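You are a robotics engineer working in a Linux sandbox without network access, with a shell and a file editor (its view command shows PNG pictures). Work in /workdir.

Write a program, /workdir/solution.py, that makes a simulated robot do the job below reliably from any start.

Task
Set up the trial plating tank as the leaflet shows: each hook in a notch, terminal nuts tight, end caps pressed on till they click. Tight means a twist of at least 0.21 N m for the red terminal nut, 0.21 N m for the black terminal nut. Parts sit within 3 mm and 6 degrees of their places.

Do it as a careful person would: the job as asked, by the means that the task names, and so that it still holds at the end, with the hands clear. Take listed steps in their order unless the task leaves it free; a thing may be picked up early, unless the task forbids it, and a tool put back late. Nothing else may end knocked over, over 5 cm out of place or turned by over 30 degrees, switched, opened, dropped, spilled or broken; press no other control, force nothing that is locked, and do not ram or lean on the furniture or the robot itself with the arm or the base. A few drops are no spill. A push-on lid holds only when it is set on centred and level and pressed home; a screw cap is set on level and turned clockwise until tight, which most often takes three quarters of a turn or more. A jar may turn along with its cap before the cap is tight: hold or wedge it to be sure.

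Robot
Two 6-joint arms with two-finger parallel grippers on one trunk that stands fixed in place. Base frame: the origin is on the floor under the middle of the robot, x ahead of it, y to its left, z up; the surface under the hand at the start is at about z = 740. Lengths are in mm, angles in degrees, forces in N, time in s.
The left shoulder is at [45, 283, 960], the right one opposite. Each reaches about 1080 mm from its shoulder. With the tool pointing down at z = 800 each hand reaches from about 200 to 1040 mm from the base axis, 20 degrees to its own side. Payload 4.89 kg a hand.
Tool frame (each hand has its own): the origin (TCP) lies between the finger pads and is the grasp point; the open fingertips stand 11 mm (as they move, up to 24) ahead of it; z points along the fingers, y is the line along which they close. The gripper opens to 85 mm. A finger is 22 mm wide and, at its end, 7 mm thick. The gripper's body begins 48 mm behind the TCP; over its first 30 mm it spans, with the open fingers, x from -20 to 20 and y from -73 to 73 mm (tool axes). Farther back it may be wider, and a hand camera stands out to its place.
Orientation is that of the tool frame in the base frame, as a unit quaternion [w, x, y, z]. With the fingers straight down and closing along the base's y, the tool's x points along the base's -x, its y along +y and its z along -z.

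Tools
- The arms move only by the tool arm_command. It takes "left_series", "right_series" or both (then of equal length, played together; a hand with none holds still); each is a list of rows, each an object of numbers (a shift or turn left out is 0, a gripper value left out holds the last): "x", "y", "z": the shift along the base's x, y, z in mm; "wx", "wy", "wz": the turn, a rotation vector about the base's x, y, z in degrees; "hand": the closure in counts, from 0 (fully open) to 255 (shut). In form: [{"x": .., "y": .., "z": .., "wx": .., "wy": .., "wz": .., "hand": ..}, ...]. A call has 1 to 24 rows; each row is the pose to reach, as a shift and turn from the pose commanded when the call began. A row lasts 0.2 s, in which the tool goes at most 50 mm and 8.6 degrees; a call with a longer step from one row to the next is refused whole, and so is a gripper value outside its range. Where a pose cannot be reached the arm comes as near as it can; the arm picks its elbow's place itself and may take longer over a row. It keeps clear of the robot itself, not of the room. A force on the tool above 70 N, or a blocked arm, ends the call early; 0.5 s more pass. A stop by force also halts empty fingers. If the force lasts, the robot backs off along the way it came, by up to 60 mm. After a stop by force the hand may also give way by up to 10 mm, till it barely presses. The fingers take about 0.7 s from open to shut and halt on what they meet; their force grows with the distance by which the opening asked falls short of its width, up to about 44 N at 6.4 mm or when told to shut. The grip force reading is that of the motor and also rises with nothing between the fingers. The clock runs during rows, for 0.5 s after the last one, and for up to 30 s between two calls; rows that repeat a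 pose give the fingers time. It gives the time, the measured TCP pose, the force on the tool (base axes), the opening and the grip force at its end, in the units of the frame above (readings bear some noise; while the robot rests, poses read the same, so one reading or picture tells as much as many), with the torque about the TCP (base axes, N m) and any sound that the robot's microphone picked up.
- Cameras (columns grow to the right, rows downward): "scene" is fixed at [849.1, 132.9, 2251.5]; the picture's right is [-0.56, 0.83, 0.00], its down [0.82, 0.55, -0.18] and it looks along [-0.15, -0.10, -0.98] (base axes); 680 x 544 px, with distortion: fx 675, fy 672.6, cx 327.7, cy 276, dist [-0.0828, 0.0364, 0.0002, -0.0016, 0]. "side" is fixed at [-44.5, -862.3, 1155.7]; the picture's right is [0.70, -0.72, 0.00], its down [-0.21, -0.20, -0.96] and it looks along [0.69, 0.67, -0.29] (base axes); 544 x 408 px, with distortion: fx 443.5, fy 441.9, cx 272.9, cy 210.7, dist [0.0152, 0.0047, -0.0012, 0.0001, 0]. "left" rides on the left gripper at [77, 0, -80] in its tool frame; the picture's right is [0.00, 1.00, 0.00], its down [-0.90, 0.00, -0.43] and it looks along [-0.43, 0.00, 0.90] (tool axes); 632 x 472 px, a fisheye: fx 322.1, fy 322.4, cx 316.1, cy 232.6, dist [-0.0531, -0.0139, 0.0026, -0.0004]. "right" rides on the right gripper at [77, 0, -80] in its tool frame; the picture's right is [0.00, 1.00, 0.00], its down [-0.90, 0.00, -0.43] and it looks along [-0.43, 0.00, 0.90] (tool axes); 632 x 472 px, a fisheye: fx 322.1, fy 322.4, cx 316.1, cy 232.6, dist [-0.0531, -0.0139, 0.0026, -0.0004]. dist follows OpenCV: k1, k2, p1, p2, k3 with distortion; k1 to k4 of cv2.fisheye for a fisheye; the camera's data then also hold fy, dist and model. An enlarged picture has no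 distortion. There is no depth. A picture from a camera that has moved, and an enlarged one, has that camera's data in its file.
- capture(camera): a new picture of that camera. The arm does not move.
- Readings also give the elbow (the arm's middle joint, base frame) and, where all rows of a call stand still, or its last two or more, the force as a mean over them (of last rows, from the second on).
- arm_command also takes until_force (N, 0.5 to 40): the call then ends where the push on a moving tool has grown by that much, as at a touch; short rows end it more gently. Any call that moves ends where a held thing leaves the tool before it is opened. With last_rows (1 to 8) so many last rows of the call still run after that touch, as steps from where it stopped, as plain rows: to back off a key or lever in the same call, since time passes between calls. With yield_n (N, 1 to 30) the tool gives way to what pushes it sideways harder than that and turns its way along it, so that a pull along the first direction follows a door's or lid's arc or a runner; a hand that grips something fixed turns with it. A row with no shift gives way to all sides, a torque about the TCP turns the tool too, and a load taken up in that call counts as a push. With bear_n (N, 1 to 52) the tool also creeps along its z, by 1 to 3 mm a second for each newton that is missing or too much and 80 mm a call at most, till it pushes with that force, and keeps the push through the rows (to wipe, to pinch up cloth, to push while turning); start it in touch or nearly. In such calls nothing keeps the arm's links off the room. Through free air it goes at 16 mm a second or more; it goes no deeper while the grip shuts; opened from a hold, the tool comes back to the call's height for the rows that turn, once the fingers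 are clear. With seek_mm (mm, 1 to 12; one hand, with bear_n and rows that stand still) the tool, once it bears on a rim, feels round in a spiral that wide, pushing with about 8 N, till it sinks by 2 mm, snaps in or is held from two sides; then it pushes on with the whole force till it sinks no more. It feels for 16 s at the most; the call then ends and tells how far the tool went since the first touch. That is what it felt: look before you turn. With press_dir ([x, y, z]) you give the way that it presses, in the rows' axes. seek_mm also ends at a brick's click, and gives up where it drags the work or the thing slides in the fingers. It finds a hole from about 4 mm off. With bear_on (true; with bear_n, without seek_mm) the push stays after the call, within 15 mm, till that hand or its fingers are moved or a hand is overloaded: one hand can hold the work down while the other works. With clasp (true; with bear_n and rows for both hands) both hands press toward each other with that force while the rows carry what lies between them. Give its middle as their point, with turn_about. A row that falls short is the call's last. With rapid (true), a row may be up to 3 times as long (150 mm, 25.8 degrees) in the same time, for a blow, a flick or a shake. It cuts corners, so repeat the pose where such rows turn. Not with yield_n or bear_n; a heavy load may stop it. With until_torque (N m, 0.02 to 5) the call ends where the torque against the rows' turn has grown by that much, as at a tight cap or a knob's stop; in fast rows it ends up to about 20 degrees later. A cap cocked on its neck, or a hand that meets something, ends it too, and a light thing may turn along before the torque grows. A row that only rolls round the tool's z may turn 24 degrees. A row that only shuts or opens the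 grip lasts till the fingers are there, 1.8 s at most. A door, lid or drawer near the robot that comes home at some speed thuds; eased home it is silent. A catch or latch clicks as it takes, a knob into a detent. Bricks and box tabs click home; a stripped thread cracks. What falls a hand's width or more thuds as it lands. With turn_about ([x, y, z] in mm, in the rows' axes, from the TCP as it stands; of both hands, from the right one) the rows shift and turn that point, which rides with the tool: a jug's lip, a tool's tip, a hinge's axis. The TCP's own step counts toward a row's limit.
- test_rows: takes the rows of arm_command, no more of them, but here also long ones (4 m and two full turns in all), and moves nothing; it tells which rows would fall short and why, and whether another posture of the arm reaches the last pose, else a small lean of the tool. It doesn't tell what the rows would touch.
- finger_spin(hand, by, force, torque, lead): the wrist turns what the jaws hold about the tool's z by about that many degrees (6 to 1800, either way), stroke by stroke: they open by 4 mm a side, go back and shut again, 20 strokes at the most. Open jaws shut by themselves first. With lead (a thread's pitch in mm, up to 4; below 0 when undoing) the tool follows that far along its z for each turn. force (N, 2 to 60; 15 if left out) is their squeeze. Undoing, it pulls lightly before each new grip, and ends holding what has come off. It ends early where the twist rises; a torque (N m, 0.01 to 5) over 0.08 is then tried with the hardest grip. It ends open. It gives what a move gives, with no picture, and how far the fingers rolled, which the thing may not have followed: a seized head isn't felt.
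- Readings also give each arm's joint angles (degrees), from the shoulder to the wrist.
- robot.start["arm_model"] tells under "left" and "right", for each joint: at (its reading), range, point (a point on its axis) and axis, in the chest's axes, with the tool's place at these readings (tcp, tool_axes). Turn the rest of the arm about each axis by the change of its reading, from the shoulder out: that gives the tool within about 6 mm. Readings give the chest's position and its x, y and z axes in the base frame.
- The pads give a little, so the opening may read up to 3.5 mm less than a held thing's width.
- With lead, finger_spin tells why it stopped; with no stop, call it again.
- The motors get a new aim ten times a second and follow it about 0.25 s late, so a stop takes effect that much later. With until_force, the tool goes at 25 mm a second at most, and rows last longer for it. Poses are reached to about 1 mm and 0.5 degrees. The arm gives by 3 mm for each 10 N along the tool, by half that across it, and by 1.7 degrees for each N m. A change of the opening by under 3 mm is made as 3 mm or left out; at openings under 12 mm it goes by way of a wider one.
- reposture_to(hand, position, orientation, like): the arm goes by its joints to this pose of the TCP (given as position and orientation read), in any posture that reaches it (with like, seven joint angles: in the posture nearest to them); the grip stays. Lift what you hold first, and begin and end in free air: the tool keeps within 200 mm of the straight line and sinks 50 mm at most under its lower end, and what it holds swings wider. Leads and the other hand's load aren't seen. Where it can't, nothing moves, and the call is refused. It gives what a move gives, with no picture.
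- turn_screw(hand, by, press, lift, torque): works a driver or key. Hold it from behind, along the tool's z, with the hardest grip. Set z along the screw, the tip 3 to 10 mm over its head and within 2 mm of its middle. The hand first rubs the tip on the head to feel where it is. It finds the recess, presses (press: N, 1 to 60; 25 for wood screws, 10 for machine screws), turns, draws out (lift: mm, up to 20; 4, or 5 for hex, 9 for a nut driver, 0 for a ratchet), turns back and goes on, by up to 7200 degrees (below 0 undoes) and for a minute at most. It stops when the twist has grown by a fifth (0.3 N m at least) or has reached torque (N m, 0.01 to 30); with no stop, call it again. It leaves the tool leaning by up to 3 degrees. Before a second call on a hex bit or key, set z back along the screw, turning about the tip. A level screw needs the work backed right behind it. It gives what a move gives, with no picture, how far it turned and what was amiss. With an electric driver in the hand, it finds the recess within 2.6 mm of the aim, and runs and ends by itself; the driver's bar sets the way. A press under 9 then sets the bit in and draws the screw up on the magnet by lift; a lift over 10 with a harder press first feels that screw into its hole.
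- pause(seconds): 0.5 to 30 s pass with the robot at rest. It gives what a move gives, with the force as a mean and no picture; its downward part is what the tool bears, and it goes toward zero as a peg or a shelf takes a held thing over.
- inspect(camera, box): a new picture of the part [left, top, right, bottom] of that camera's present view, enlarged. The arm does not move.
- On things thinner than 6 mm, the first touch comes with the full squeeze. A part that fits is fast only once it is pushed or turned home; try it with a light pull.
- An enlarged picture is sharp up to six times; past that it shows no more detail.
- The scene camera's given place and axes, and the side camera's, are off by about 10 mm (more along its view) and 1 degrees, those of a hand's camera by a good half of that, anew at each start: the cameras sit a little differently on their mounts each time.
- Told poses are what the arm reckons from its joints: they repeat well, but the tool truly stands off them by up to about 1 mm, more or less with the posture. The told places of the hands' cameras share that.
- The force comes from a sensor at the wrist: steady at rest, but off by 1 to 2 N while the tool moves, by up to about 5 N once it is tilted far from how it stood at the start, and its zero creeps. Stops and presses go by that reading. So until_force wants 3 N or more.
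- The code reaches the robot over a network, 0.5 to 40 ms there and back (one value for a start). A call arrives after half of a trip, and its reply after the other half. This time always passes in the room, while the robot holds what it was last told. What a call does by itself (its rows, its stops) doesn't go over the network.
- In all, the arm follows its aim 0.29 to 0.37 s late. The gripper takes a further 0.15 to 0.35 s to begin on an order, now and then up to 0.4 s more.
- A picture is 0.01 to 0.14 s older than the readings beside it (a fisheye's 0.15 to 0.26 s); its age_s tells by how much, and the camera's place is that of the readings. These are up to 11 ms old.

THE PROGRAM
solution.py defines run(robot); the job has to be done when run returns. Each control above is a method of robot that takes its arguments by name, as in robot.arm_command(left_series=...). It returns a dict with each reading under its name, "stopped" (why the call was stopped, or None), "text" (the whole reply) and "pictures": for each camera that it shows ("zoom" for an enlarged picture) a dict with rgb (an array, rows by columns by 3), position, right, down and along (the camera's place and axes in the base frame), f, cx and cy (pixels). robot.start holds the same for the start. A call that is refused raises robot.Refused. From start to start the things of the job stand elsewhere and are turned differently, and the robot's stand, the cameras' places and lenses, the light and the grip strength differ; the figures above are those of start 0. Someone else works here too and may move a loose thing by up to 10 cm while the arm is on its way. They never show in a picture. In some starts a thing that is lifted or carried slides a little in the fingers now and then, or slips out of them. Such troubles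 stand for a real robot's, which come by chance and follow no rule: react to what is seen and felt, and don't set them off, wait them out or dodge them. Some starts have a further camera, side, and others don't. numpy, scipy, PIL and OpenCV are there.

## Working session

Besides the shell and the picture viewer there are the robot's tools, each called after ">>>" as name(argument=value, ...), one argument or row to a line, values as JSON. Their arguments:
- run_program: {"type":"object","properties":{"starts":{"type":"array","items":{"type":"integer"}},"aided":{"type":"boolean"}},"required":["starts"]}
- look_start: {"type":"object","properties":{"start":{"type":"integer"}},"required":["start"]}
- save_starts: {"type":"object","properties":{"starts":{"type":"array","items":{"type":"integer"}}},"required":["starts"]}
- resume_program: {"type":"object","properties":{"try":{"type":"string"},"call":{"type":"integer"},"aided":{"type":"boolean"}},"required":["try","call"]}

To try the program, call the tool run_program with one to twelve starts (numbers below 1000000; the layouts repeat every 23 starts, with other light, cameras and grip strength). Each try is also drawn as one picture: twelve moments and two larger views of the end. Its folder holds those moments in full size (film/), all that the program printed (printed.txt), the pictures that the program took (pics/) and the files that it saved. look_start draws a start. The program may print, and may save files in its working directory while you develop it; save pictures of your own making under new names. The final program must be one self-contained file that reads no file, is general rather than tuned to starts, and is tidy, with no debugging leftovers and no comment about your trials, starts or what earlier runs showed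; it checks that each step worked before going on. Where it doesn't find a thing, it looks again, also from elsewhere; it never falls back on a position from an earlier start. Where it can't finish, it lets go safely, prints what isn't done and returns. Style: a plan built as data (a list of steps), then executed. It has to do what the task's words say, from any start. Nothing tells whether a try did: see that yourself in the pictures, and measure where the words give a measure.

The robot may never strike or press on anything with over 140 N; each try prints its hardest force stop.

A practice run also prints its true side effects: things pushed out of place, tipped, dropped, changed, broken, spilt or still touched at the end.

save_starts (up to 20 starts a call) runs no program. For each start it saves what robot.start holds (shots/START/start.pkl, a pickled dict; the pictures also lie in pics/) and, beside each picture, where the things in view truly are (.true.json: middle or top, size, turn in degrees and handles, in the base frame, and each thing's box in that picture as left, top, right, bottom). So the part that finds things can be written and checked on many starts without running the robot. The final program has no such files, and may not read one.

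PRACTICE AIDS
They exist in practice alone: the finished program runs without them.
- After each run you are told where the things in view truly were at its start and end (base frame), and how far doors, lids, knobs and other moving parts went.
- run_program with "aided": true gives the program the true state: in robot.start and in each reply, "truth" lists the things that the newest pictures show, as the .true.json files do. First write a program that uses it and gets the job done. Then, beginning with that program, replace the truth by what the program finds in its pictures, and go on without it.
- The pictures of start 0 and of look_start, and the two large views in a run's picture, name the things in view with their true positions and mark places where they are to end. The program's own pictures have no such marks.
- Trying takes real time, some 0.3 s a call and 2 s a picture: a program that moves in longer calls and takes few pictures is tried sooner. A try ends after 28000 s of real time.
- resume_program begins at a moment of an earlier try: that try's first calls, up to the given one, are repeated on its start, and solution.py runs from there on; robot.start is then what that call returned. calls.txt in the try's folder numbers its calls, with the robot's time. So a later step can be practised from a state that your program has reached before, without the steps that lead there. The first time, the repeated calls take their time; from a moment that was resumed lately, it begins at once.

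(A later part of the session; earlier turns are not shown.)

View /workdir/w/scenes0.png

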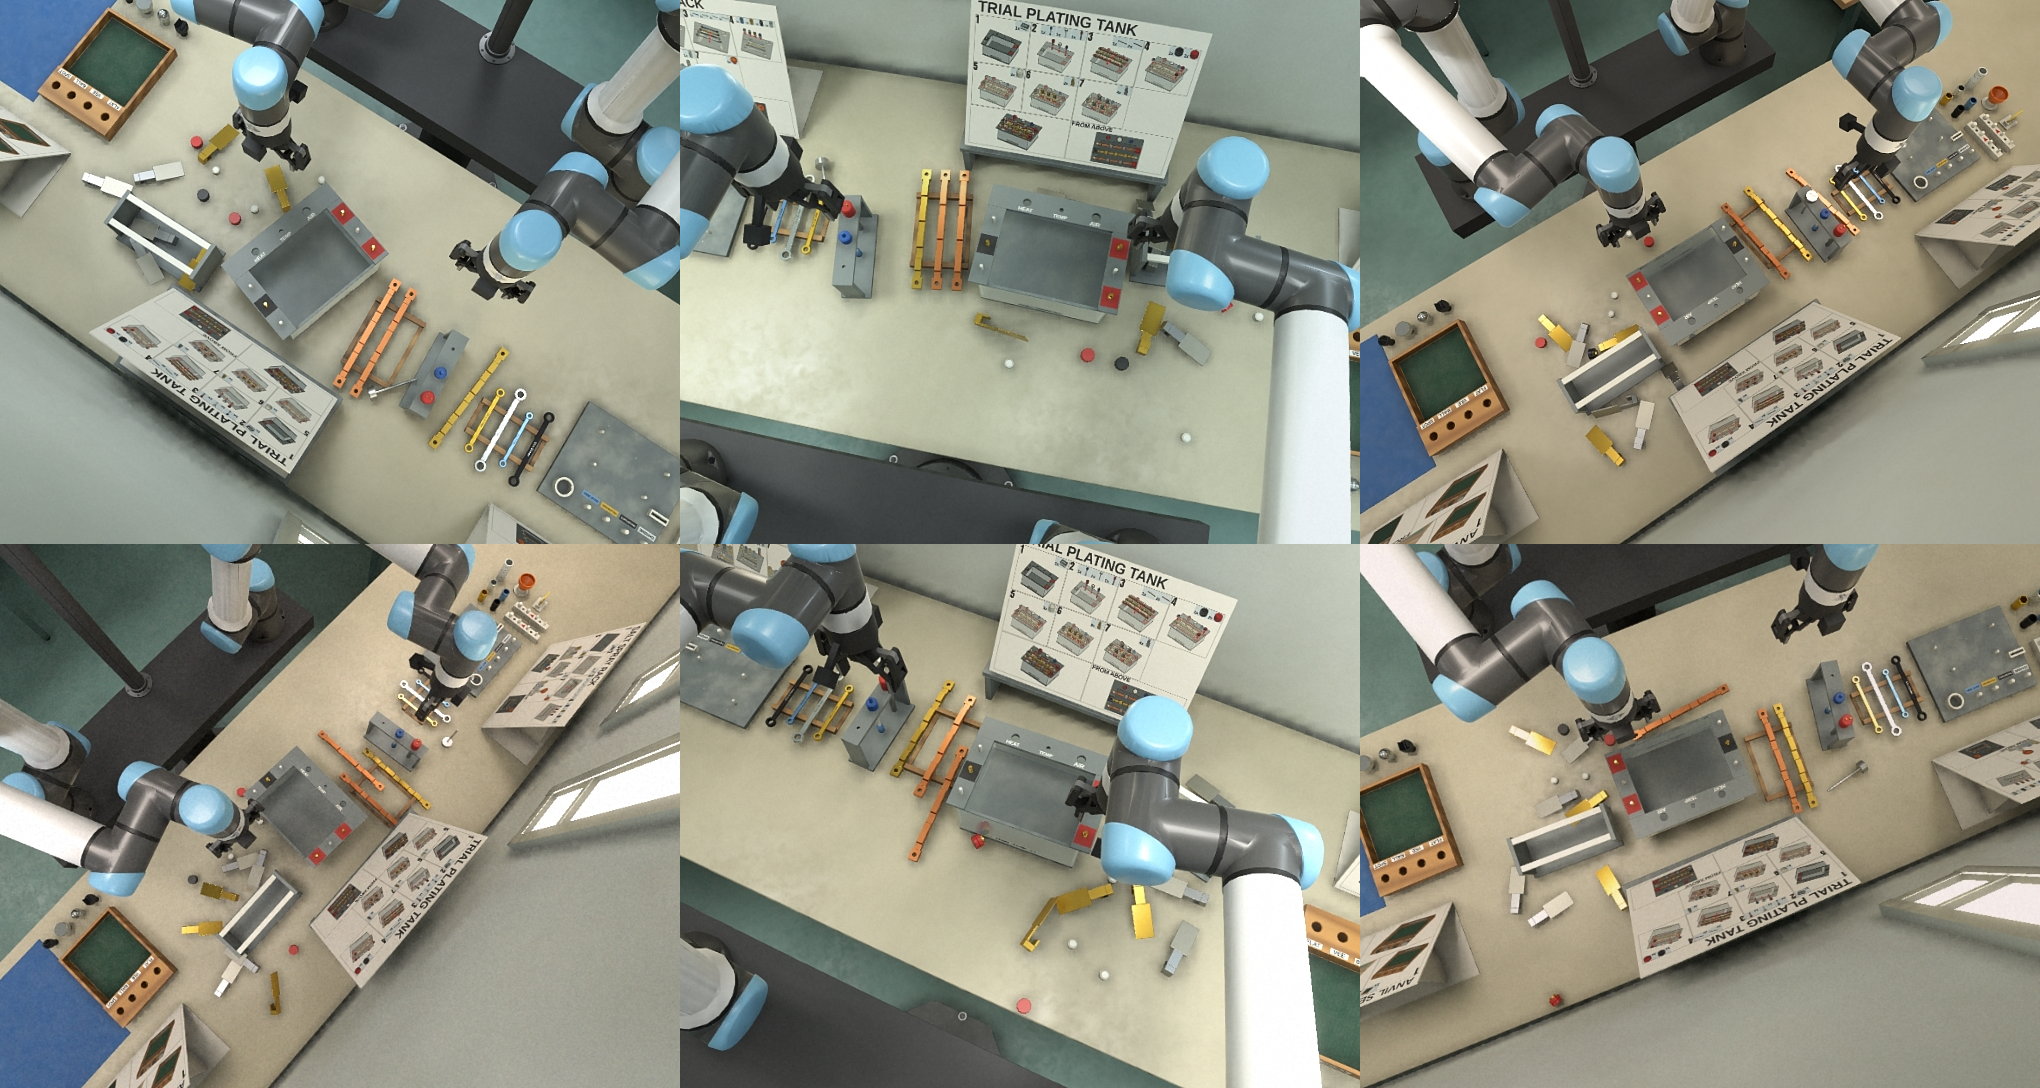

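View /workdir/w/scenes1.png

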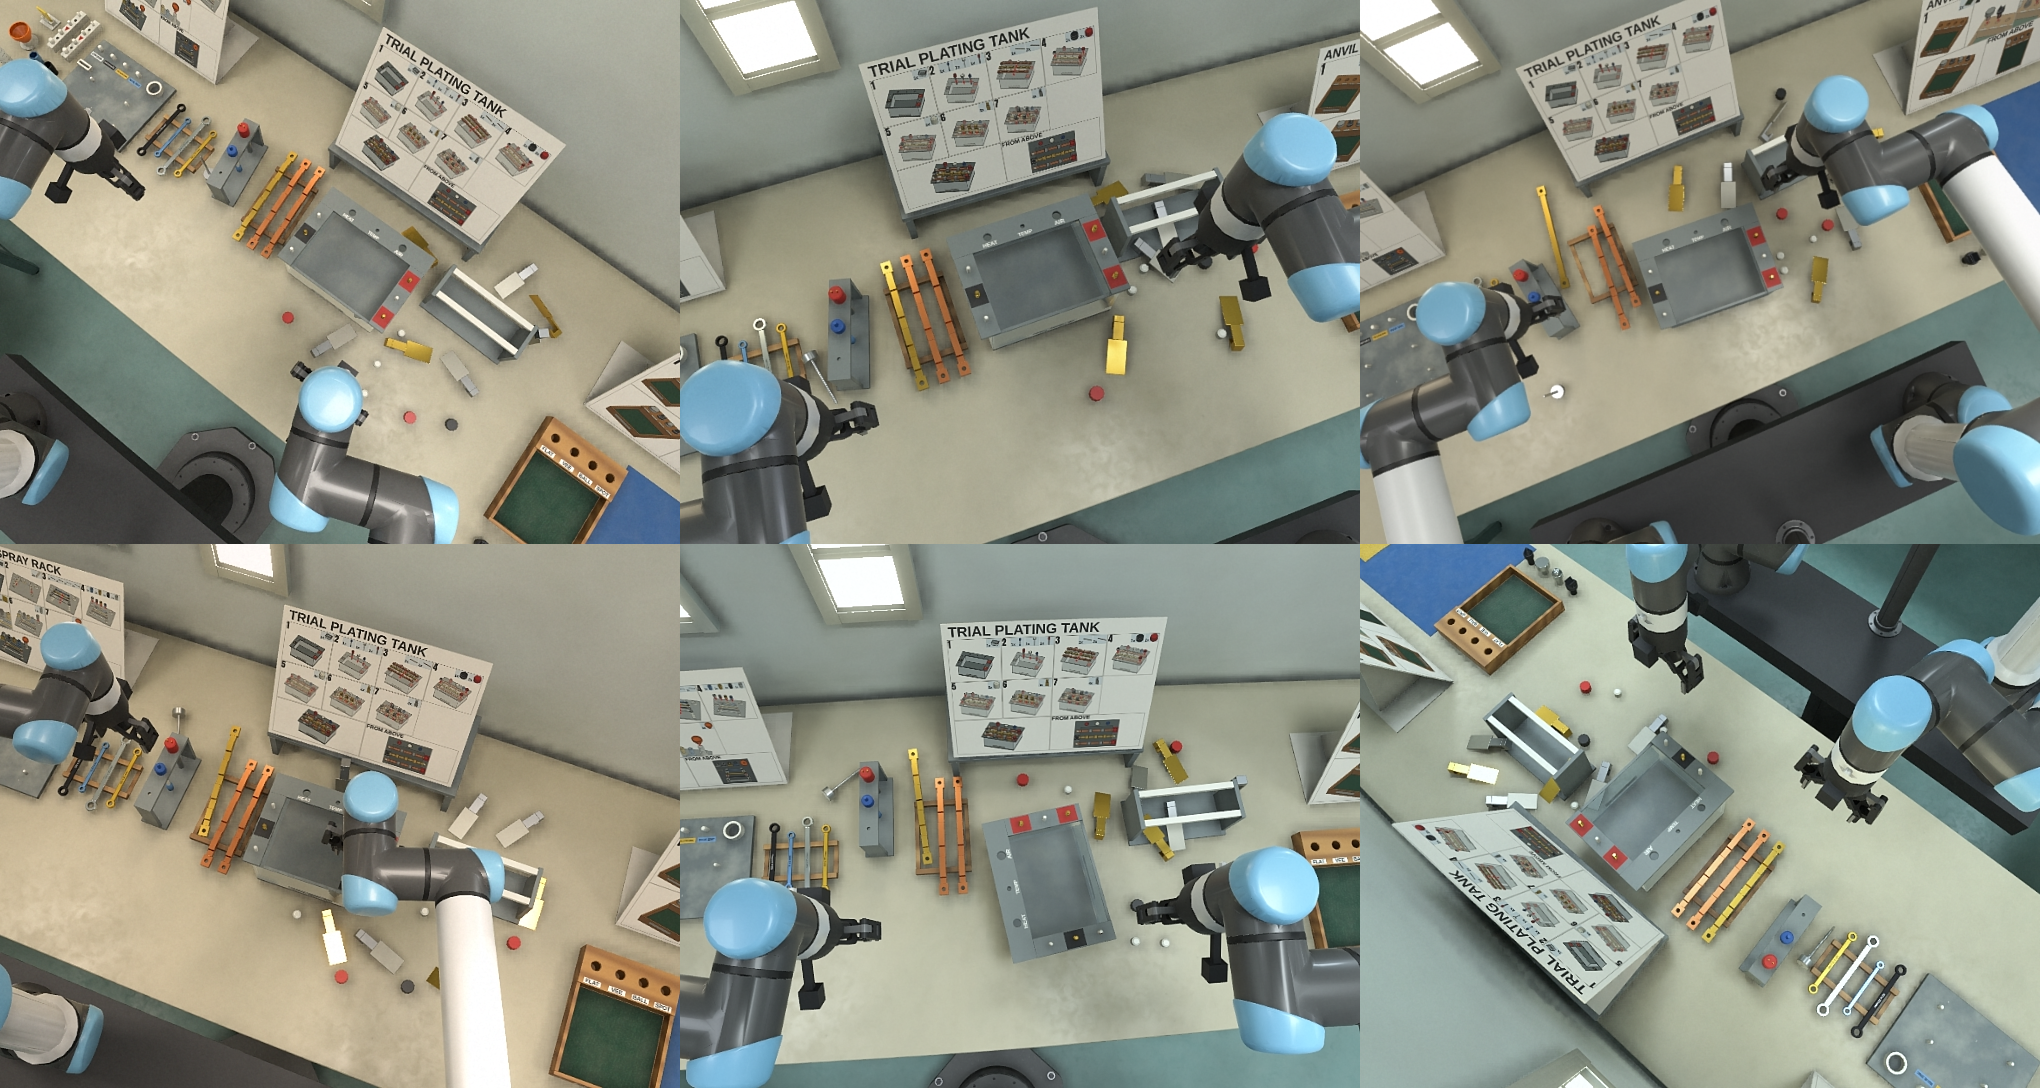

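View /workdir/w/scenes2.png

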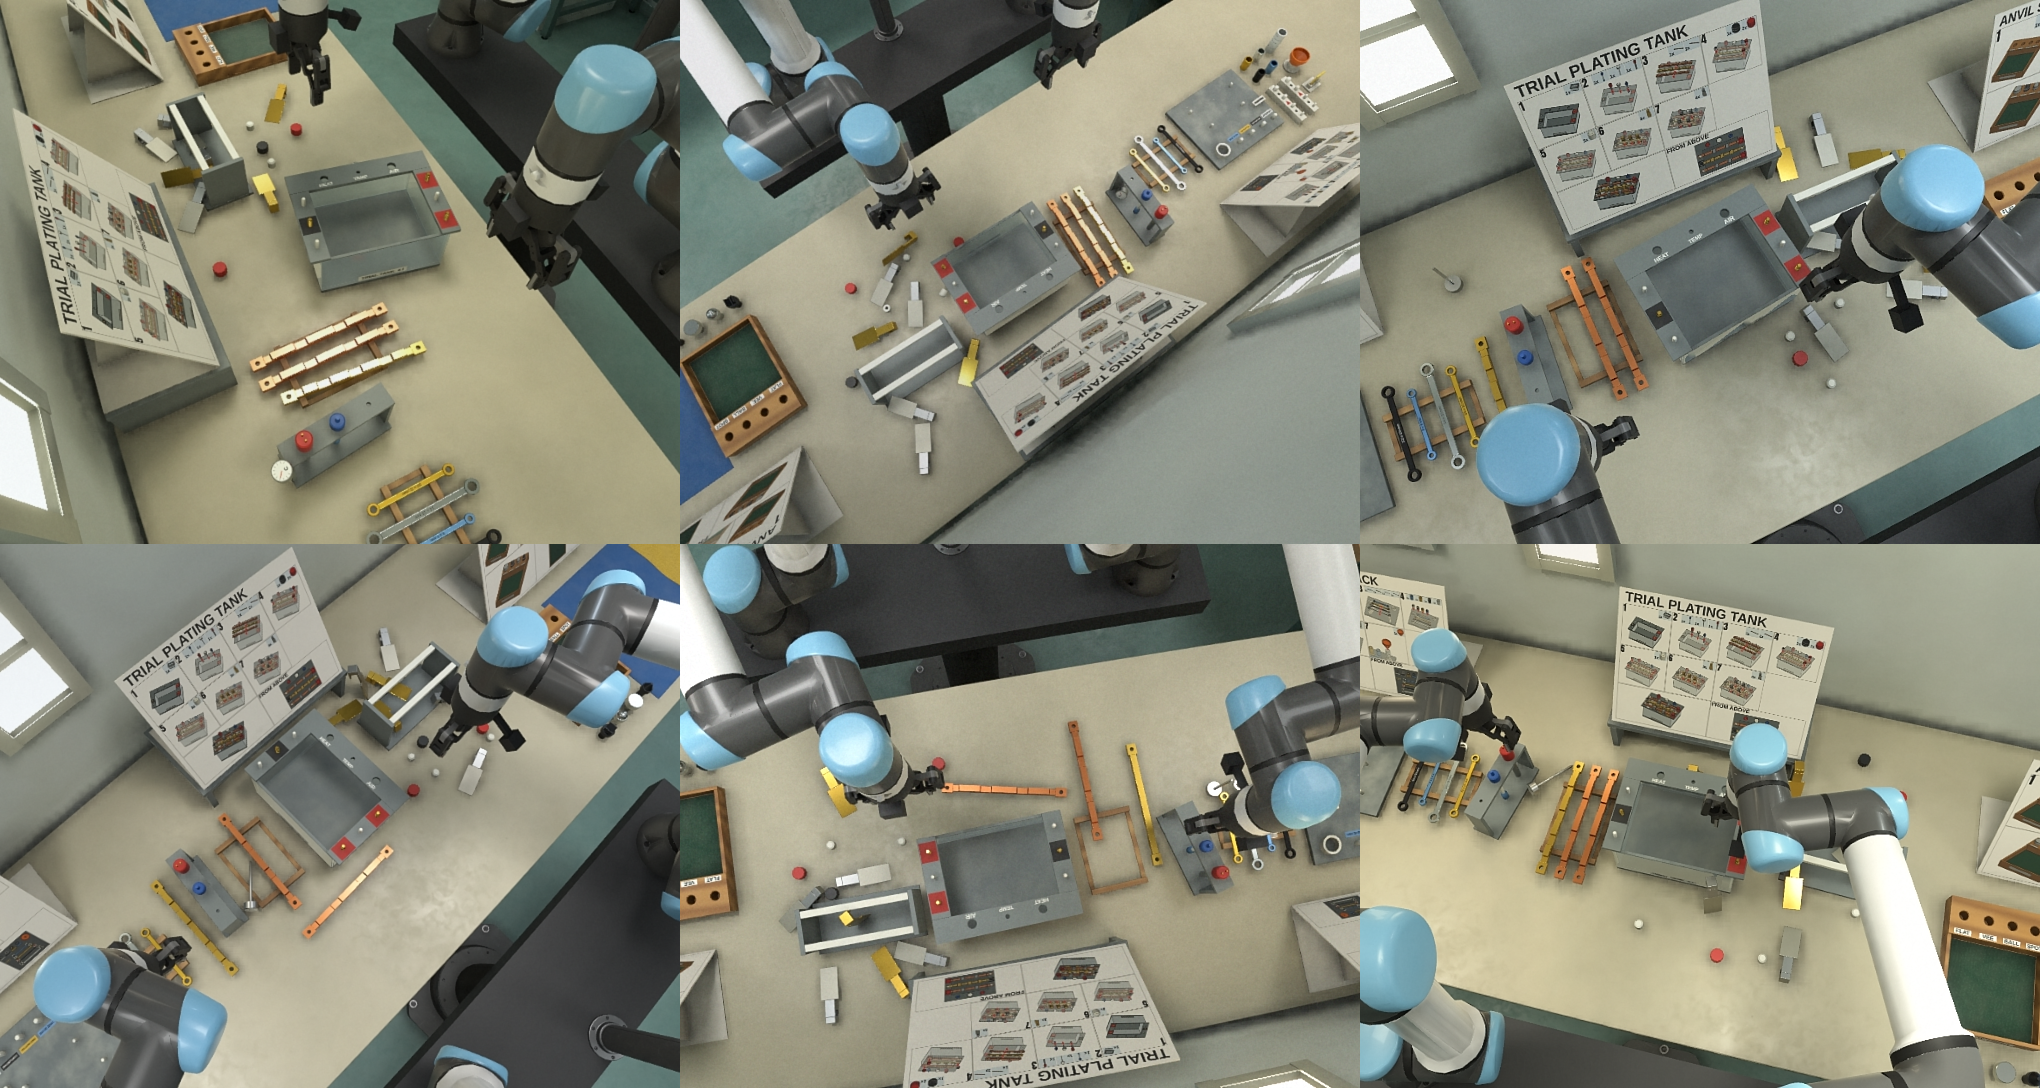

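View /workdir/w/scenes3.png

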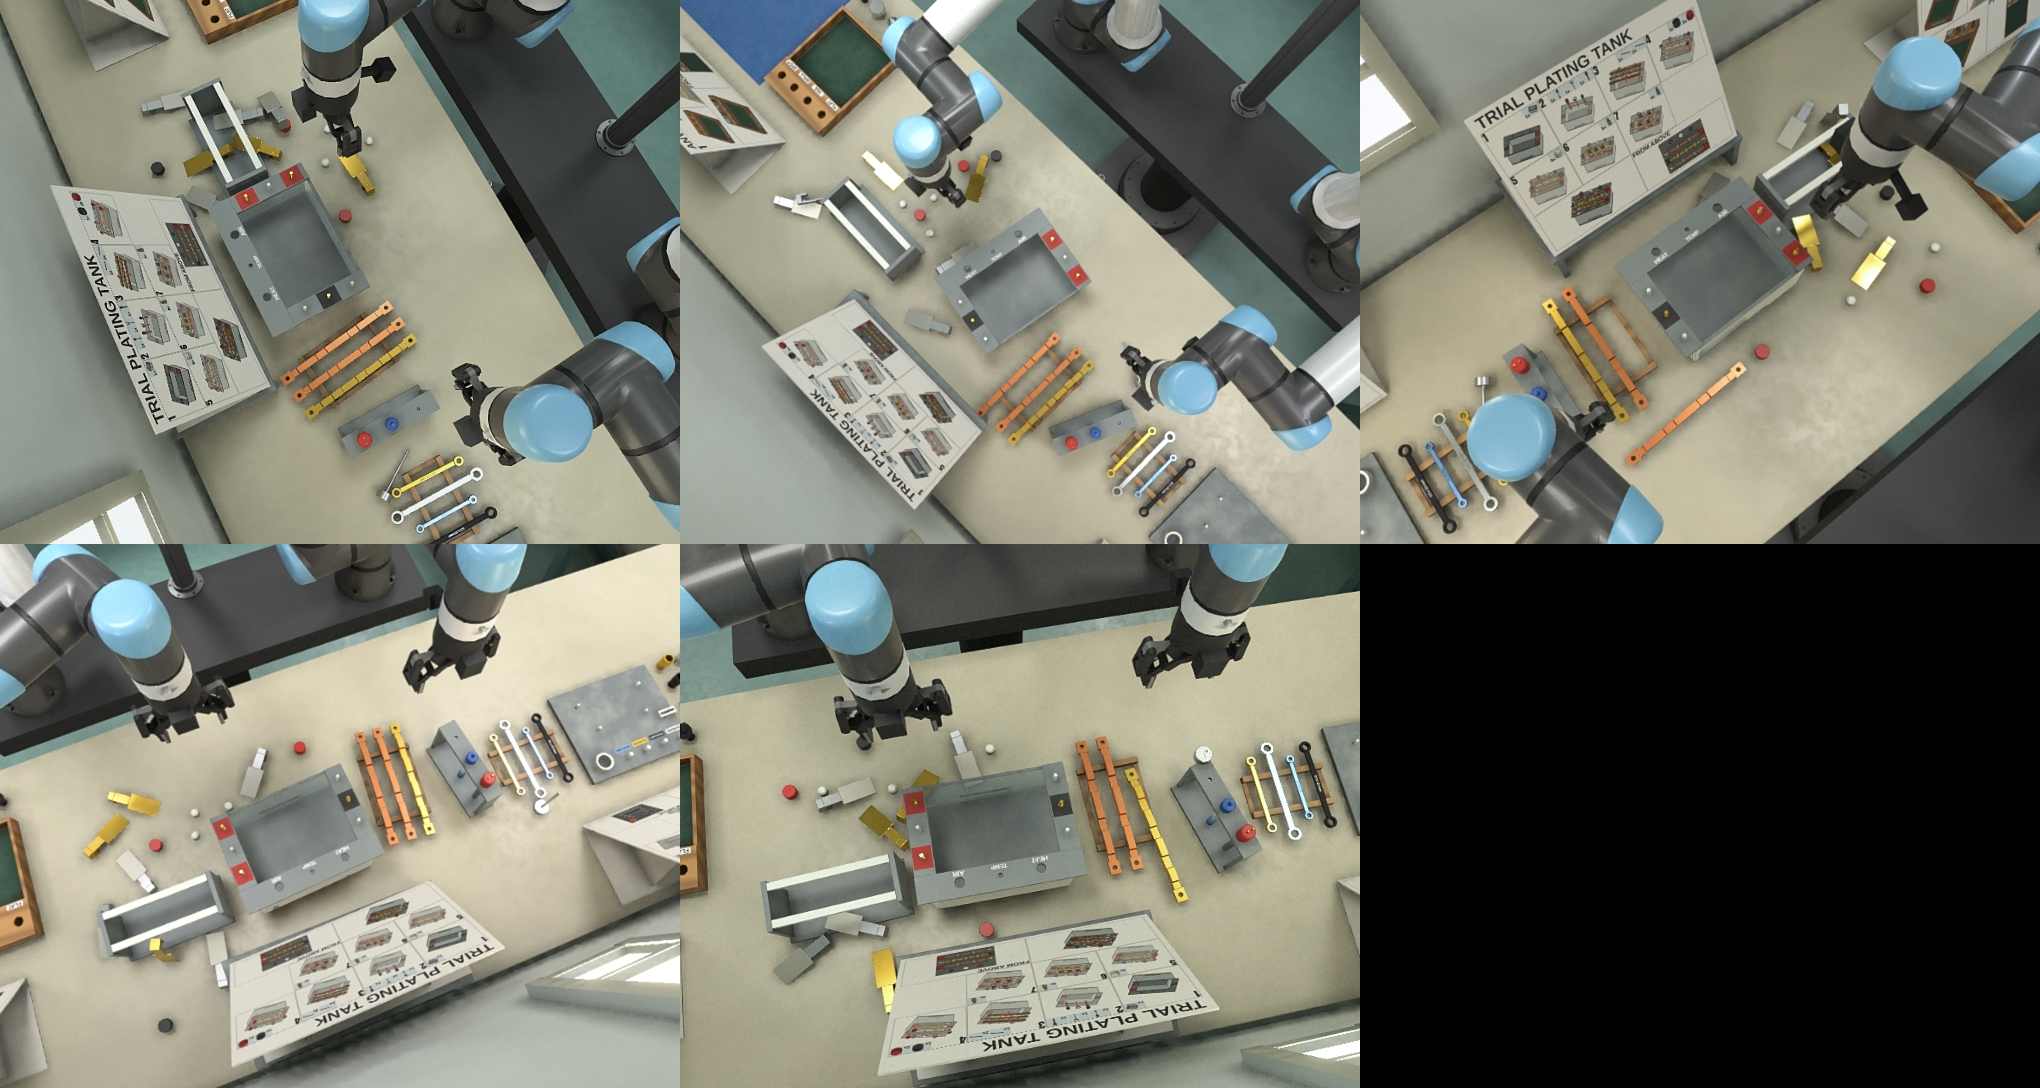

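```bash
cd /workdir; python3 - <<'E'
import json,glob
for s in range(23):
    seen={}
    for c in ['scene','left','right','side']:
        try: t=json.load(open(f'shots/{s}/pics/000_{c}.true.json'))
        except: continue
        for th in t['things']:
            seen[(th['name'],tuple(th['centre']))]=th
    ab={'air pipe':'air','anode bar':'AB','brass test panel':'P','cathode bar':'CB','end cap':'cap','immersion heater':'heat','nickel anode':'N','red terminal nut':'red','stem thermometer':'TH','trial tank':'TANK'}
    print('==',s,'side' if glob.glob(f'shots/{s}/pics/*side.png') else '', '; '.join('%s %d,%d,%d y%d t%d'%(ab.get(k[0],k[0]),*k[1],seen[k]['yaw'],seen[k]['tilt']) for k in sorted(seen)))
E
cat > solution.py <<'E'
import numpy as np, pickle
from scipy.spatial.transform import Rotation as Rot
def run(robot):
    print({k:v for k,v in robot.start.items() if k not in('pictures','text','arm_model')})
    print(dir(robot))
    r=robot.reposture_to(hand='right',position=[560,-100,1150],orientation=list(map(float,(Rot.from_euler('y',-35,degrees=True)*Rot.from_quat([0,1,0,0])).as_quat(scalar_first=True))))
    print(r['text'])
    r=robot.capture(camera='right')
    print(r['text'])
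    for box in ([150,20,480,270],[150,20,320,150],[310,20,480,150],[150,130,320,260],[310,130,480,260]):
        r=robot.inspect(camera='right',box=box)
        print(r['text'], {k:(v if k!='rgb' else v.shape) for k,v in r['pictures']['zoom'].items()})
E
```

```text
== 0 side air 656,287,817 y-86 t0; AB 654,157,761 y4 t0; AB 657,115,761 y4 t0; P 477,-428,744 y84 t77; P 486,-242,744 y143 t77; P 742,-289,752 y-88 t76; CB 651,382,747 y175 t0; cap 414,-170,749 y114 t0; heat 714,291,820 y-86 t0; N 615,-500,745 y51 t78; N 704,-585,745 y16 t78; N 736,-419,753 y-169 t78; N 797,-400,750 y-27 t73; red 605,-284,751 y76 t0; TH 725,228,757 y51 t91; TANK 613,-80,811 y164 t0
== 1 side air 567,226,817 y-80 t0; AB 655,64,761 y8 t0; AB 661,22,761 y8 t0; P 467,-106,761 y-99 t101; P 522,-407,752 y78 t90; P 745,-472,750 y-129 t72; CB 649,105,761 y8 t0; cap 397,-133,749 y-99 t0; heat 624,236,820 y-80 t0; N 507,-483,745 y153 t78; N 699,-401,750 y-100 t73; N 764,-362,779 y-93 t41; N 768,-178,745 y-11 t78; red 442,-287,751 y117 t0; TH 716,343,762 y-50 t96; TANK 621,-178,811 y-93 t0
== 2 side air 695,300,817 y-90 t0; AB 632,137,761 y5 t0; AB 637,378,747 y-170 t0; P 553,-451,744 y-77 t77; P 663,-319,747 y-7 t82; P 875,-485,744 y105 t77; CB 624,221,761 y5 t0; cap 423,-145,749 y25 t0; heat 753,300,820 y-90 t0; N 617,-416,745 y-139 t78; N 801,-414,754 y162 t90; N 822,-252,787 y90 t28; N 879,-381,752 y-134 t90; red 473,-111,751 y-59 t0; TH 637,300,808 y-90 t0; TANK 662,-75,811 y-90 t0
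== 3 side air 645,394,817 y-87 t0; AB 575,267,757 y177 t4; AB 720,207,761 y-2 t0; P 552,-304,744 y117 t77; P 585,-415,744 y-45 t77; P 867,-409,754 y49 t90; CB 721,320,747 y-2 t0; cap 495,-64,749 y158 t0; heat 702,398,820 y-87 t0; N 539,-198,745 y-29 t78; N 588,-171,745 y-158 t78; N 733,-399,745 y98 t78; N 739,-466,745 y11 t78; red 389,-35,751 y60 t0; TH 765,522,796 y124 t180; TANK 583,51,811 y-4 t0
== 4 side air 679,368,817 y-92 t0; AB 572,171,758 y-178 t4; AB 702,218,761 y0 t0; P 420,-130,754 y-101 t90; P 506,-188,744 y40 t77; P 529,-299,744 y120 t77; CB 729,289,747 y179 t0; cap 564,-226,749 y4 t0; heat 737,366,820 y-92 t0; N 483,-395,745 y-99 t78; N 598,-361,745 y-3 t78; N 720,-237,751 y78 t75; N 830,-361,745 y-26 t78; red 527,58,753 y55 t90; TH 858,462,796 y67 t180; TANK 650,-12,811 y-87 t0
== 5 side air 602,340,817 y-101 t0; AB 461,-3,747 y96 t0; AB 673,176,761 y-4 t0; P 382,-375,744 y-47 t77; P 598,-306,747 y-167 t82; P 810,-323,744 y100 t77; CB 676,218,761 y-4 t0; cap 388,-177,749 y74 t0; heat 659,329,820 y-101 t0; N 444,-260,745 y-164 t78; N 559,-372,745 y-179 t78; N 724,-545,745 y68 t78; N 800,-487,745 y12 t78; red 463,-194,751 y93 t0; TH 776,315,750 y32 t82; TANK 626,-68,811 y-91 t0
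== 6 side air 859,420,817 y-80 t0; AB 847,279,761 y6 t0; AB 851,237,761 y6 t0; P 744,-191,744 y-160 t77; P 970,-71,744 y-19 t77; P 1005,-412,761 y74 t101; CB 843,320,761 y6 t0; cap 671,-151,749 y176 t0; heat 916,431,820 y-80 t0; N 650,-37,745 y-112 t78; N 769,-327,745 y-20 t78; N 939,-406,798 y-139 t1; N 1048,-312,745 y72 t78; red 631,84,751 y78 t0; TH 804,475,796 y62 t180; TANK 825,30,811 y-90 t0
== 7 side air 729,262,817 y-103 t0; AB 731,114,761 y2 t0; AB 732,72,761 y2 t0; P 532,-474,744 y-108 t77; P 564,-232,744 y67 t77; P 876,-324,744 y-164 t77; CB 729,156,761 y2 t0; cap 660,-303,749 y6 t0; heat 785,249,820 y-103 t0; N 707,-374,750 y126 t73; N 766,-601,745 y-49 t78; N 767,-422,751 y88 t75; N 872,-476,745 y163 t78; red 485,-158,751 y-97 t0; TH 673,334,750 y107 t82; TANK 736,-118,811 y-88 t0
== 8 side air 648,329,817 y-80 t0; AB 644,168,761 y177 t0; AB 685,128,761 y0 t0; P 433,-307,744 y-123 t77; P 728,-568,744 y-14 t77; P 789,-77,744 y63 t77; CB 798,262,747 y-7 t180; cap 488,-238,749 y97 t0; heat 705,339,820 y-80 t0; N 522,-436,745 y-99 t78; N 618,-471,745 y112 t78; N 744,-199,745 y68 t78; N 851,-379,754 y-148 t90; red 621,-292,751 y67 t0; TH 432,390,796 y52 t180; TANK 560,-61,811 y-94 t0
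== 9 side air 640,377,817 y-91 t0; AB 631,183,761 y0 t0; AB 631,225,761 y0 t0; P 432,-370,744 y-17 t77; P 449,-91,744 y124 t77; P 673,-478,744 y91 t77; CB 696,277,761 y6 t5; cap 467,-4,749 y-135 t0; heat 698,377,820 y-91 t0; N 456,-191,745 y161 t78; N 786,5,795 y102 t13; N 819,-287,745 y72 t78; N 830,-406,745 y52 t78; red 375,-140,751 y174 t0; TH 781,424,754 y112 t87; TANK 620,-13,811 y-88 t0
== 10 side air 821,221,817 y-90 t0; AB 764,35,761 y0 t0; AB 764,77,761 y0 t0; P 727,-415,747 y-64 t82; P 791,-294,744 y-103 t77; P 919,-480,744 y117 t77; CB 837,124,761 y6 t6; cap 858,-222,749 y76 t0; heat 879,222,820 y-90 t0; N 590,-481,745 y64 t78; N 754,-460,750 y96 t73; N 822,-599,797 y-180 t4; N 854,-391,750 y-106 t73; red 888,-118,751 y2 t0; TH 913,302,750 y160 t82; TANK 628,-142,811 y9 t0
== 11 side air 715,276,817 y-88 t0; AB 678,110,761 y1 t0; AB 679,68,761 y1 t0; P 654,-470,744 y179 t77; P 752,-343,750 y-90 t72; P 875,-521,744 y31 t77; CB 677,152,761 y1 t0; cap 776,-271,749 y-5 t0; heat 773,277,820 y-88 t0; N 525,-265,745 y-93 t78; N 701,-263,745 y-68 t78; N 798,-546,750 y-149 t73; N 865,-393,745 y43 t78; red 476,-104,751 y8 t0; TH 664,347,750 y86 t82; TANK 687,-103,811 y-2 t0
== 12 side air 799,363,817 y-84 t0; AB 739,223,761 y1 t0; AB 740,181,761 y1 t0; P 559,-443,744 y-38 t77; P 692,-190,744 y175 t77; P 832,-306,759 y-95 t83; CB 715,272,761 y176 t0; cap 649,-265,749 y145 t0; heat 856,369,820 y-84 t0; N 787,-368,753 y-175 t78; N 794,-483,745 y62 t78; N 848,-212,750 y-42 t73; N 877,-439,745 y27 t78; red 855,-41,751 y132 t0; TH 899,393,808 y-90 t5; TANK 552,12,811 y169 t0
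== 13 side air 798,228,817 y-94 t0; AB 774,38,761 y-8 t0; AB 779,79,761 y-8 t0; P 507,-348,761 y99 t101; P 663,-520,744 y167 t77; P 862,-363,744 y-140 t77; CB 785,121,761 y-8 t0; cap 540,-343,749 y111 t0; heat 856,224,820 y-94 t0; N 569,-425,745 y-153 t78; N 658,-393,745 y-124 t78; N 875,-545,748 y127 t83; N 966,-572,745 y60 t78; red 589,-209,751 y49 t0; TH 709,268,755 y29 t77; TANK 740,-165,811 y-93 t0
== 14 side air 687,338,817 y-93 t0; AB 706,221,761 y1 t0; AB 707,179,761 y1 t0; P 600,-450,744 y-114 t77; P 808,-455,744 y-21 t77; P 898,-275,744 y81 t77; CB 648,428,747 y178 t0; cap 547,-112,749 y75 t0; heat 745,335,820 y-93 t0; N 524,-383,745 y-32 t78; N 529,-174,745 y103 t78; N 680,-271,748 y-37 t83; N 893,-369,745 y80 t78; red 501,-109,751 y-50 t0; TH 906,434,796 y56 t180; TANK 699,-19,811 y-84 t0
== 15 side air 709,385,817 y-94 t0; AB 503,159,747 y91 t0; AB 691,255,761 y-3 t0; P 751,-211,750 y-98 t73; P 798,-278,747 y109 t82; P 817,-137,744 y176 t77; CB 684,458,747 y-180 t0; cap 625,-177,749 y91 t0; heat 767,381,820 y-94 t0; N 496,-259,745 y21 t78; N 665,-373,750 y154 t73; N 842,-211,793 y134 t18; N 873,-355,745 y58 t78; red 563,-116,751 y-39 t0; TH 665,306,750 y-135 t82; TANK 691,46,811 y180 t0
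== 16 side air 707,389,817 y-76 t0; AB 504,16,747 y78 t0; AB 513,195,756 y-180 t4; P 440,-347,744 y-72 t77; P 720,-334,806 y-62 t0; P 852,-287,744 y116 t77; CB 589,313,747 y1 t180; cap 459,-206,749 y-82 t0; heat 763,404,820 y-76 t0; N 639,-318,745 y2 t78; N 682,-457,745 y-145 t78; N 826,-219,745 y157 t78; N 875,-424,745 y88 t78; red 422,-116,751 y-100 t0; TH 584,475,796 y-76 t180; TANK 692,-27,811 y-88 t0
== 17 side air 622,441,817 y-101 t0; AB 601,222,761 y-1 t0; AB 602,264,761 y-1 t0; P 575,-221,750 y97 t72; P 752,39,794 y-89 t15; P 791,-181,796 y98 t8; CB 603,305,761 y-2 t0; cap 410,76,749 y-35 t0; heat 679,430,820 y-101 t0; N 420,-239,745 y-90 t78; N 494,-59,795 y114 t12; N 633,-348,753 y-40 t78; N 770,-102,745 y25 t78; red 382,-96,751 y-177 t0; TH 692,357,750 y44 t82; TANK 625,30,811 y-90 t0
== 18 side air 647,304,817 y-89 t0; AB 657,160,761 y9 t0; AB 663,118,761 y9 t0; P 449,-198,744 y-177 t77; P 624,-353,747 y-138 t82; P 732,-375,750 y-97 t72; CB 651,202,761 y9 t0; cap 503,-250,749 y91 t0; heat 705,305,820 y-89 t0; N 551,-413,759 y-180 t64; N 630,-436,748 y-106 t83; N 764,-549,745 y84 t78; N 771,-281,745 y-144 t78; red 522,-119,751 y-56 t0; TH 678,406,750 y123 t82; TANK 670,-86,811 y-89 t0
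== 19 side air 751,279,817 y-114 t0; AB 774,130,761 y-1 t0; AB 787,71,761 y0 t0; P 511,-341,744 y-63 t77; P 559,-448,744 y130 t77; P 666,-530,744 y2 t77; CB 775,172,761 y-1 t0; cap 694,-327,749 y140 t0; heat 804,256,820 y-114 t0; N 692,-232,745 y79 t78; N 821,-585,763 y-85 t87; N 851,-171,745 y-154 t78; N 880,-615,745 y30 t78; red 680,-376,751 y-163 t0; TH 573,248,750 y-12 t82; TANK 639,-92,811 y170 t0
== 20 side air 622,395,817 y-92 t0; AB 458,209,747 y93 t0; AB 647,261,761 y-2 t0; P 470,-267,744 y15 t77; P 580,-184,750 y-113 t86; P 689,-351,752 y96 t77; CB 648,303,761 y-2 t0; cap 564,-183,749 y93 t0; heat 680,393,820 y-92 t0; N 589,-277,750 y108 t75; N 751,-395,794 y-124 t15; N 779,-87,745 y-156 t78; N 803,-343,745 y20 t78; red 464,28,751 y16 t0; TH 686,504,757 y-122 t91; TANK 632,19,811 y-89 t0
== 21 side air 610,430,817 y-83 t0; AB 567,239,761 y-6 t0; AB 572,281,761 y-6 t0; P 398,-283,744 y-35 t77; P 452,-365,744 y32 t77; P 745,-300,795 y-108 t11; CB 576,323,761 y-6 t0; cap 487,-84,749 y-27 t0; heat 667,438,820 y-83 t0; N 431,0,745 y-129 t78; N 556,-320,752 y-66 t90; N 656,-415,745 y-106 t78; N 799,-208,745 y83 t78; red 414,114,751 y-93 t0; TH 745,571,796 y108 t180; TANK 634,32,811 y-87 t0
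== 22 side air 660,325,817 y-75 t0; AB 589,160,761 y2 t0; AB 590,118,761 y2 t0; P 503,-225,744 y51 t77; P 557,-293,744 y129 t77; P 844,-327,744 y95 t77; CB 664,213,761 y8 t0; cap 432,-65,749 y76 t0; heat 716,340,820 y-75 t0; N 440,-119,745 y-79 t78; N 475,-364,745 y15 t78; N 733,-369,748 y157 t83; N 772,-473,749 y-149 t80; red 784,-133,751 y87 t0; TH 561,309,808 y-144 t2; TANK 630,-91,811 y-90 t0
```

>>> run_program(
  starts=[0],
  aided=true,
)

```text
start 0: the program ran to its end; ended at 2 s after 7 calls; force stops 0; side effects: none; picture: runs/003_start0/film.png
truly, at the start (base frame, mm): trial tank middle [613.0, -80.0, 811.0], turned 164.0 degrees; anode bar middle [657.0, 115.0, 761.0], turned 4.0 degrees; nickel anode middle [704.0, -585.0, 745.0], turned 16.0 degrees; nickel anode middle [797.0, -400.0, 750.0], turned -27.0 degrees; cathode bar middle [651.0, 382.0, 747.0], turned 175.0 degrees; brass test panel middle [486.0, -242.0, 744.0], turned 143.0 degrees; brass test panel middle [742.0, -289.0, 752.0], turned -88.0 degrees; brass test panel middle [477.0, -428.0, 744.0], turned 84.0 degrees; anode bar middle [654.0, 157.0, 761.0], turned 4.0 degrees; nickel anode middle [615.0, -500.0, 745.0], turned 51.0 degrees; nickel anode middle [736.0, -419.0, 753.0], turned -169.0 degrees; immersion heater middle [714.0, 291.0, 820.0], turned -86.0 degrees; stem thermometer middle [725.0, 228.0, 757.0], turned 51.0 degrees; air pipe middle [656.0, 287.0, 817.0], turned -86.0 degrees; red terminal nut middle [605.0, -284.0, 751.0], turned 76.0 degrees; end cap middle [414.0, -170.0, 749.0], turned 114.0 degrees
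truly, at the end (base frame, mm): trial tank middle [613.0, -80.0, 811.0], turned 164.0 degrees; anode bar middle [657.0, 115.0, 761.0], turned 4.0 degrees; nickel anode middle [704.0, -585.0, 745.0], turned 16.0 degrees; nickel anode middle [797.0, -400.0, 750.0], turned -27.0 degrees; cathode bar middle [651.0, 382.0, 747.0], turned 175.0 degrees; brass test panel middle [486.0, -242.0, 744.0], turned 143.0 degrees; brass test panel middle [742.0, -289.0, 752.0], turned -88.0 degrees; brass test panel middle [477.0, -428.0, 744.0], turned 84.0 degrees; anode bar middle [654.0, 157.0, 761.0], turned 4.0 degrees; nickel anode middle [615.0, -500.0, 745.0], turned 51.0 degrees; nickel anode middle [736.0, -419.0, 753.0], turned -169.0 degrees; immersion heater middle [714.0, 291.0, 820.0], turned -86.0 degrees; stem thermometer middle [725.0, 228.0, 757.0], turned 51.0 degrees; air pipe middle [656.0, 287.0, 817.0], turned -86.0 degrees; red terminal nut middle [605.0, -284.0, 751.0], turned 76.0 degrees; end cap middle [414.0, -170.0, 749.0], turned 114.0 degrees
_', '__init_subclass__', '__le__', '__lt__', '__module__', '__ne__', '__new__', '__reduce__', '__reduce_ex__', '__repr__', '__setattr__', '__sizeof__', '__static_attributes__', '__str__', '__subclasshook__', '__weakref__', '_answer', '_n', 'start']
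time_s: 1.8
left_position: [508.1, 236.0, 1104.2]
left_orientation: [0.0, 0.0, 1.0, 0.0]
left_ft_force: [0.2, -0.1, 0.0]
left_wrist_torque: [0.01, 0.02, 0.01]
left_opening: 85.1
left_grasp_force: 0.0
left_joint angles: [6.2, -3.3, 0.0, 98.9, 95.6, 90.0, 6.2]
left_elbow: [34.9, 416.1, 1383.9]
right_position: [560.0, -99.8, 1150.0]
right_orientation: [0.299, -0.001, 0.954, -0.002]
right_ft_force: [-0.7, -0.3, -0.7]
right_wrist_torque: [0.02, -0.16, 0.02]
right_opening: 85.1
right_grasp_force: 0.0
right_joint angles: [25.5, -0.2, 0.0, 103.4, 135.3, 104.4, 21.2]
right_elbow: [55.0, -413.9, 1385.0]
chest position: [0.1, 0.0, 959.9]
chest axes: [[1.0, 0.0, 0.0], [0.0, 1.0, 0.0], [0.0, 0.0, 1.0]]
taken
1.33 times; it has an f, cx and cy of its own {'position': array([ 451. ,  -98.6, 1171.2]), 'right': array([-1.9e-03,  1.0e+00,  7.0e-04]), 'down': array([4.961e-01, 3.000e-04, 8.683e-01]), 'along': array([ 0.8683,  0.002 , -0.4961]), 'f': 428.2, 'cx': 318.8, 'cy': 491.7, 'age_s': 0.209, 'rgb': (632, 632, 3)}
2.58 times; it has an f, cx and cy of its own {'position': array([ 451. ,  -98.6, 1171.2]), 'right': array([-0.0019,  1.    ,  0.0011]), 'down': array([ 0.4959, -0.    ,  0.8684]), 'along': array([ 0.8684,  0.0022, -0.4959]), 'f': 832.1, 'cx': 619.6, 'cy': 821.2, 'age_s': 0.206, 'rgb': (632, 632, 3)}
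2.60 times; it has an f, cx and cy of its own {'position': array([ 451. ,  -98.7, 1171.2]), 'right': array([-0.0019,  1.    ,  0.0013]), 'down': array([ 4.957e-01, -2.000e-04,  8.686e-01]), 'along': array([ 0.8686,  0.0023, -0.4957]), 'f': 838.1, 'cx': 19.3, 'cy': 822.9, 'age_s': 0.213, 'rgb': (632, 632, 3)}
3.17 times; it has an f, cx and cy of its own {'position': array([ 450.9,  -98.8, 1171.2]), 'right': array([-0.0019,  1.    ,  0.0015]), 'down': array([ 4.955e-01, -4.000e-04,  8.686e-01]), 'along': array([ 0.8686,  0.0024, -0.4955]), 'f': 1019.9, 'cx': 619.1, 'cy': 458.2, 'age_s': 0.209, 'rgb': (632, 632, 3)}
3.18 times; it has an f, cx and cy of its own {'position': array([ 450.9,  -98.9, 1171.2]), 'right': array([-0.002 ,  1.    ,  0.0016]), 'down': array([ 4.955e-01, -5.000e-04,  8.687e-01]), 'along': array([ 0.8687,  0.0025, -0.4955]), 'f': 1025.1, 'cx': 20.0, 'cy': 458.5, 'age_s': 0.183, 'rgb': (632, 632, 3)}
```

```bash
cd /workdir; ls -R runs/003_start0 | head -50; cat runs/003_start0/calls.txt
```

```text
runs/003_start0:
calls.txt
film
film.png
pics
printed.txt
solution.py

runs/003_start0/film:
00_0s.png
01_0s.png
02_0s.png
03_0s.png
04_0s.png
05_0s.png
06_2s.png
07_2s.png
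08_2s.png
09_2s.png
10_2s.png
11_2s.png

runs/003_start0/pics:
000_left.json
000_left.png
000_right.json
000_right.png
000_scene.json
000_scene.png
000_side.json
000_side.png
002_right.json
002_right.png
003_zoom.json
003_zoom.png
004_zoom.json
004_zoom.png
005_zoom.json
005_zoom.png
006_zoom.json
006_zoom.png
007_zoom.json
007_zoom.png
1 1.8 s reposture_to
2 1.8 s capture
3 1.8 s inspect
4 1.8 s inspect
5 1.9 s inspect
6 1.9 s inspect
7 1.9 s inspect
```

View /workdir/runs/003_start0/film.png

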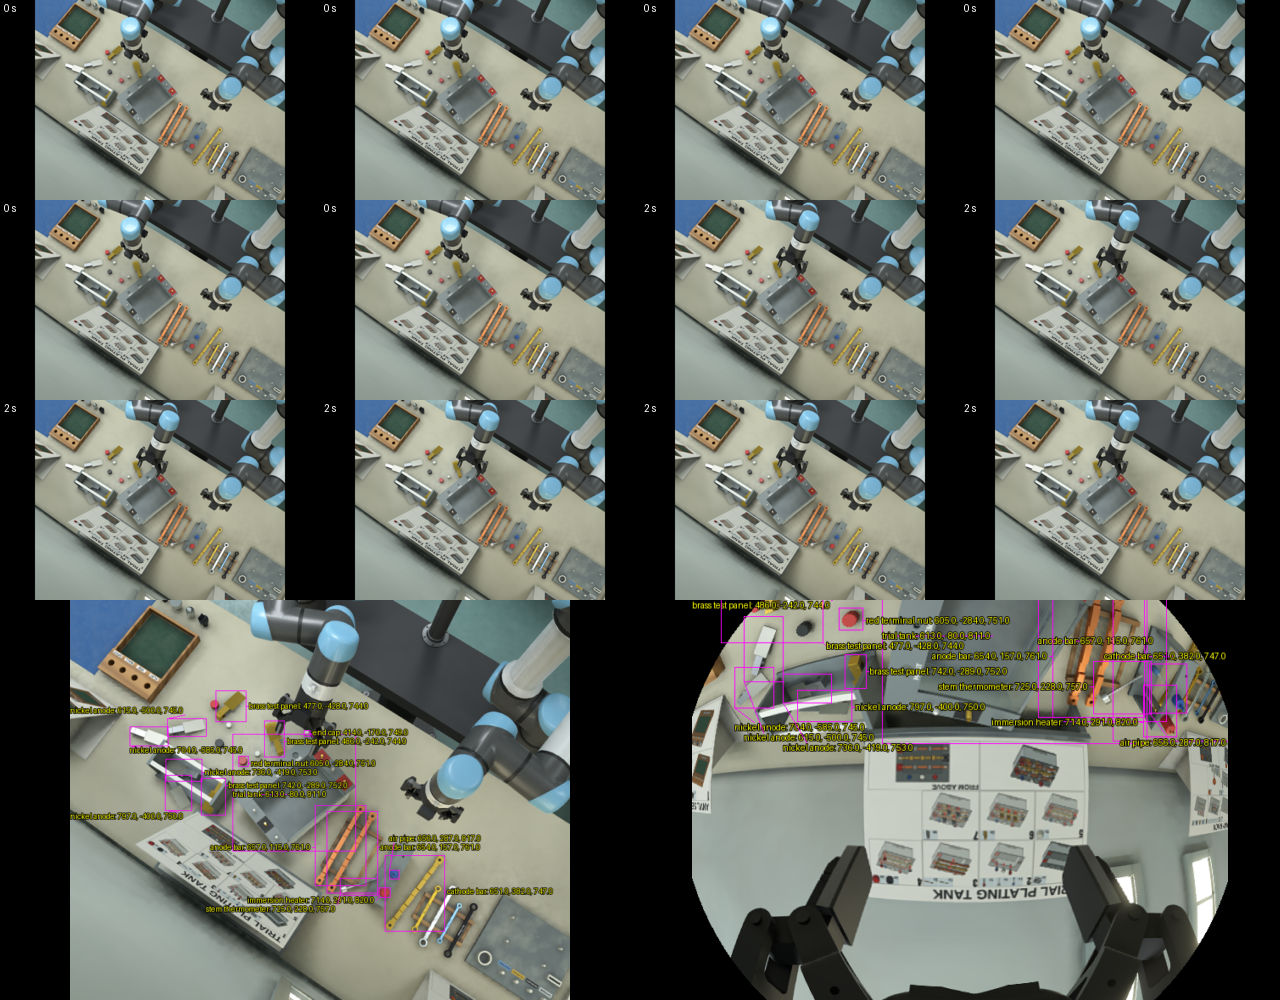

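```bash
cd /workdir; cat > solution.py <<'E'
import numpy as np, pickle
from scipy.spatial.transform import Rotation as Rot
def run(robot):
    r=robot.reposture_to(hand='right',position=[700,-100,1100],orientation=list(map(float,(Rot.from_euler('y',-35,degrees=True)*Rot.from_quat([0,1,0,0])).as_quat(scalar_first=True))))
    robot.pause(seconds=1)
    r=robot.capture(camera='right')
    for y in (90,180,270):
        for x in (130,230,330,430):
            r=robot.inspect(camera='right',box=[x,y,x+110,y+110])
E
```

```text
(no output)
```

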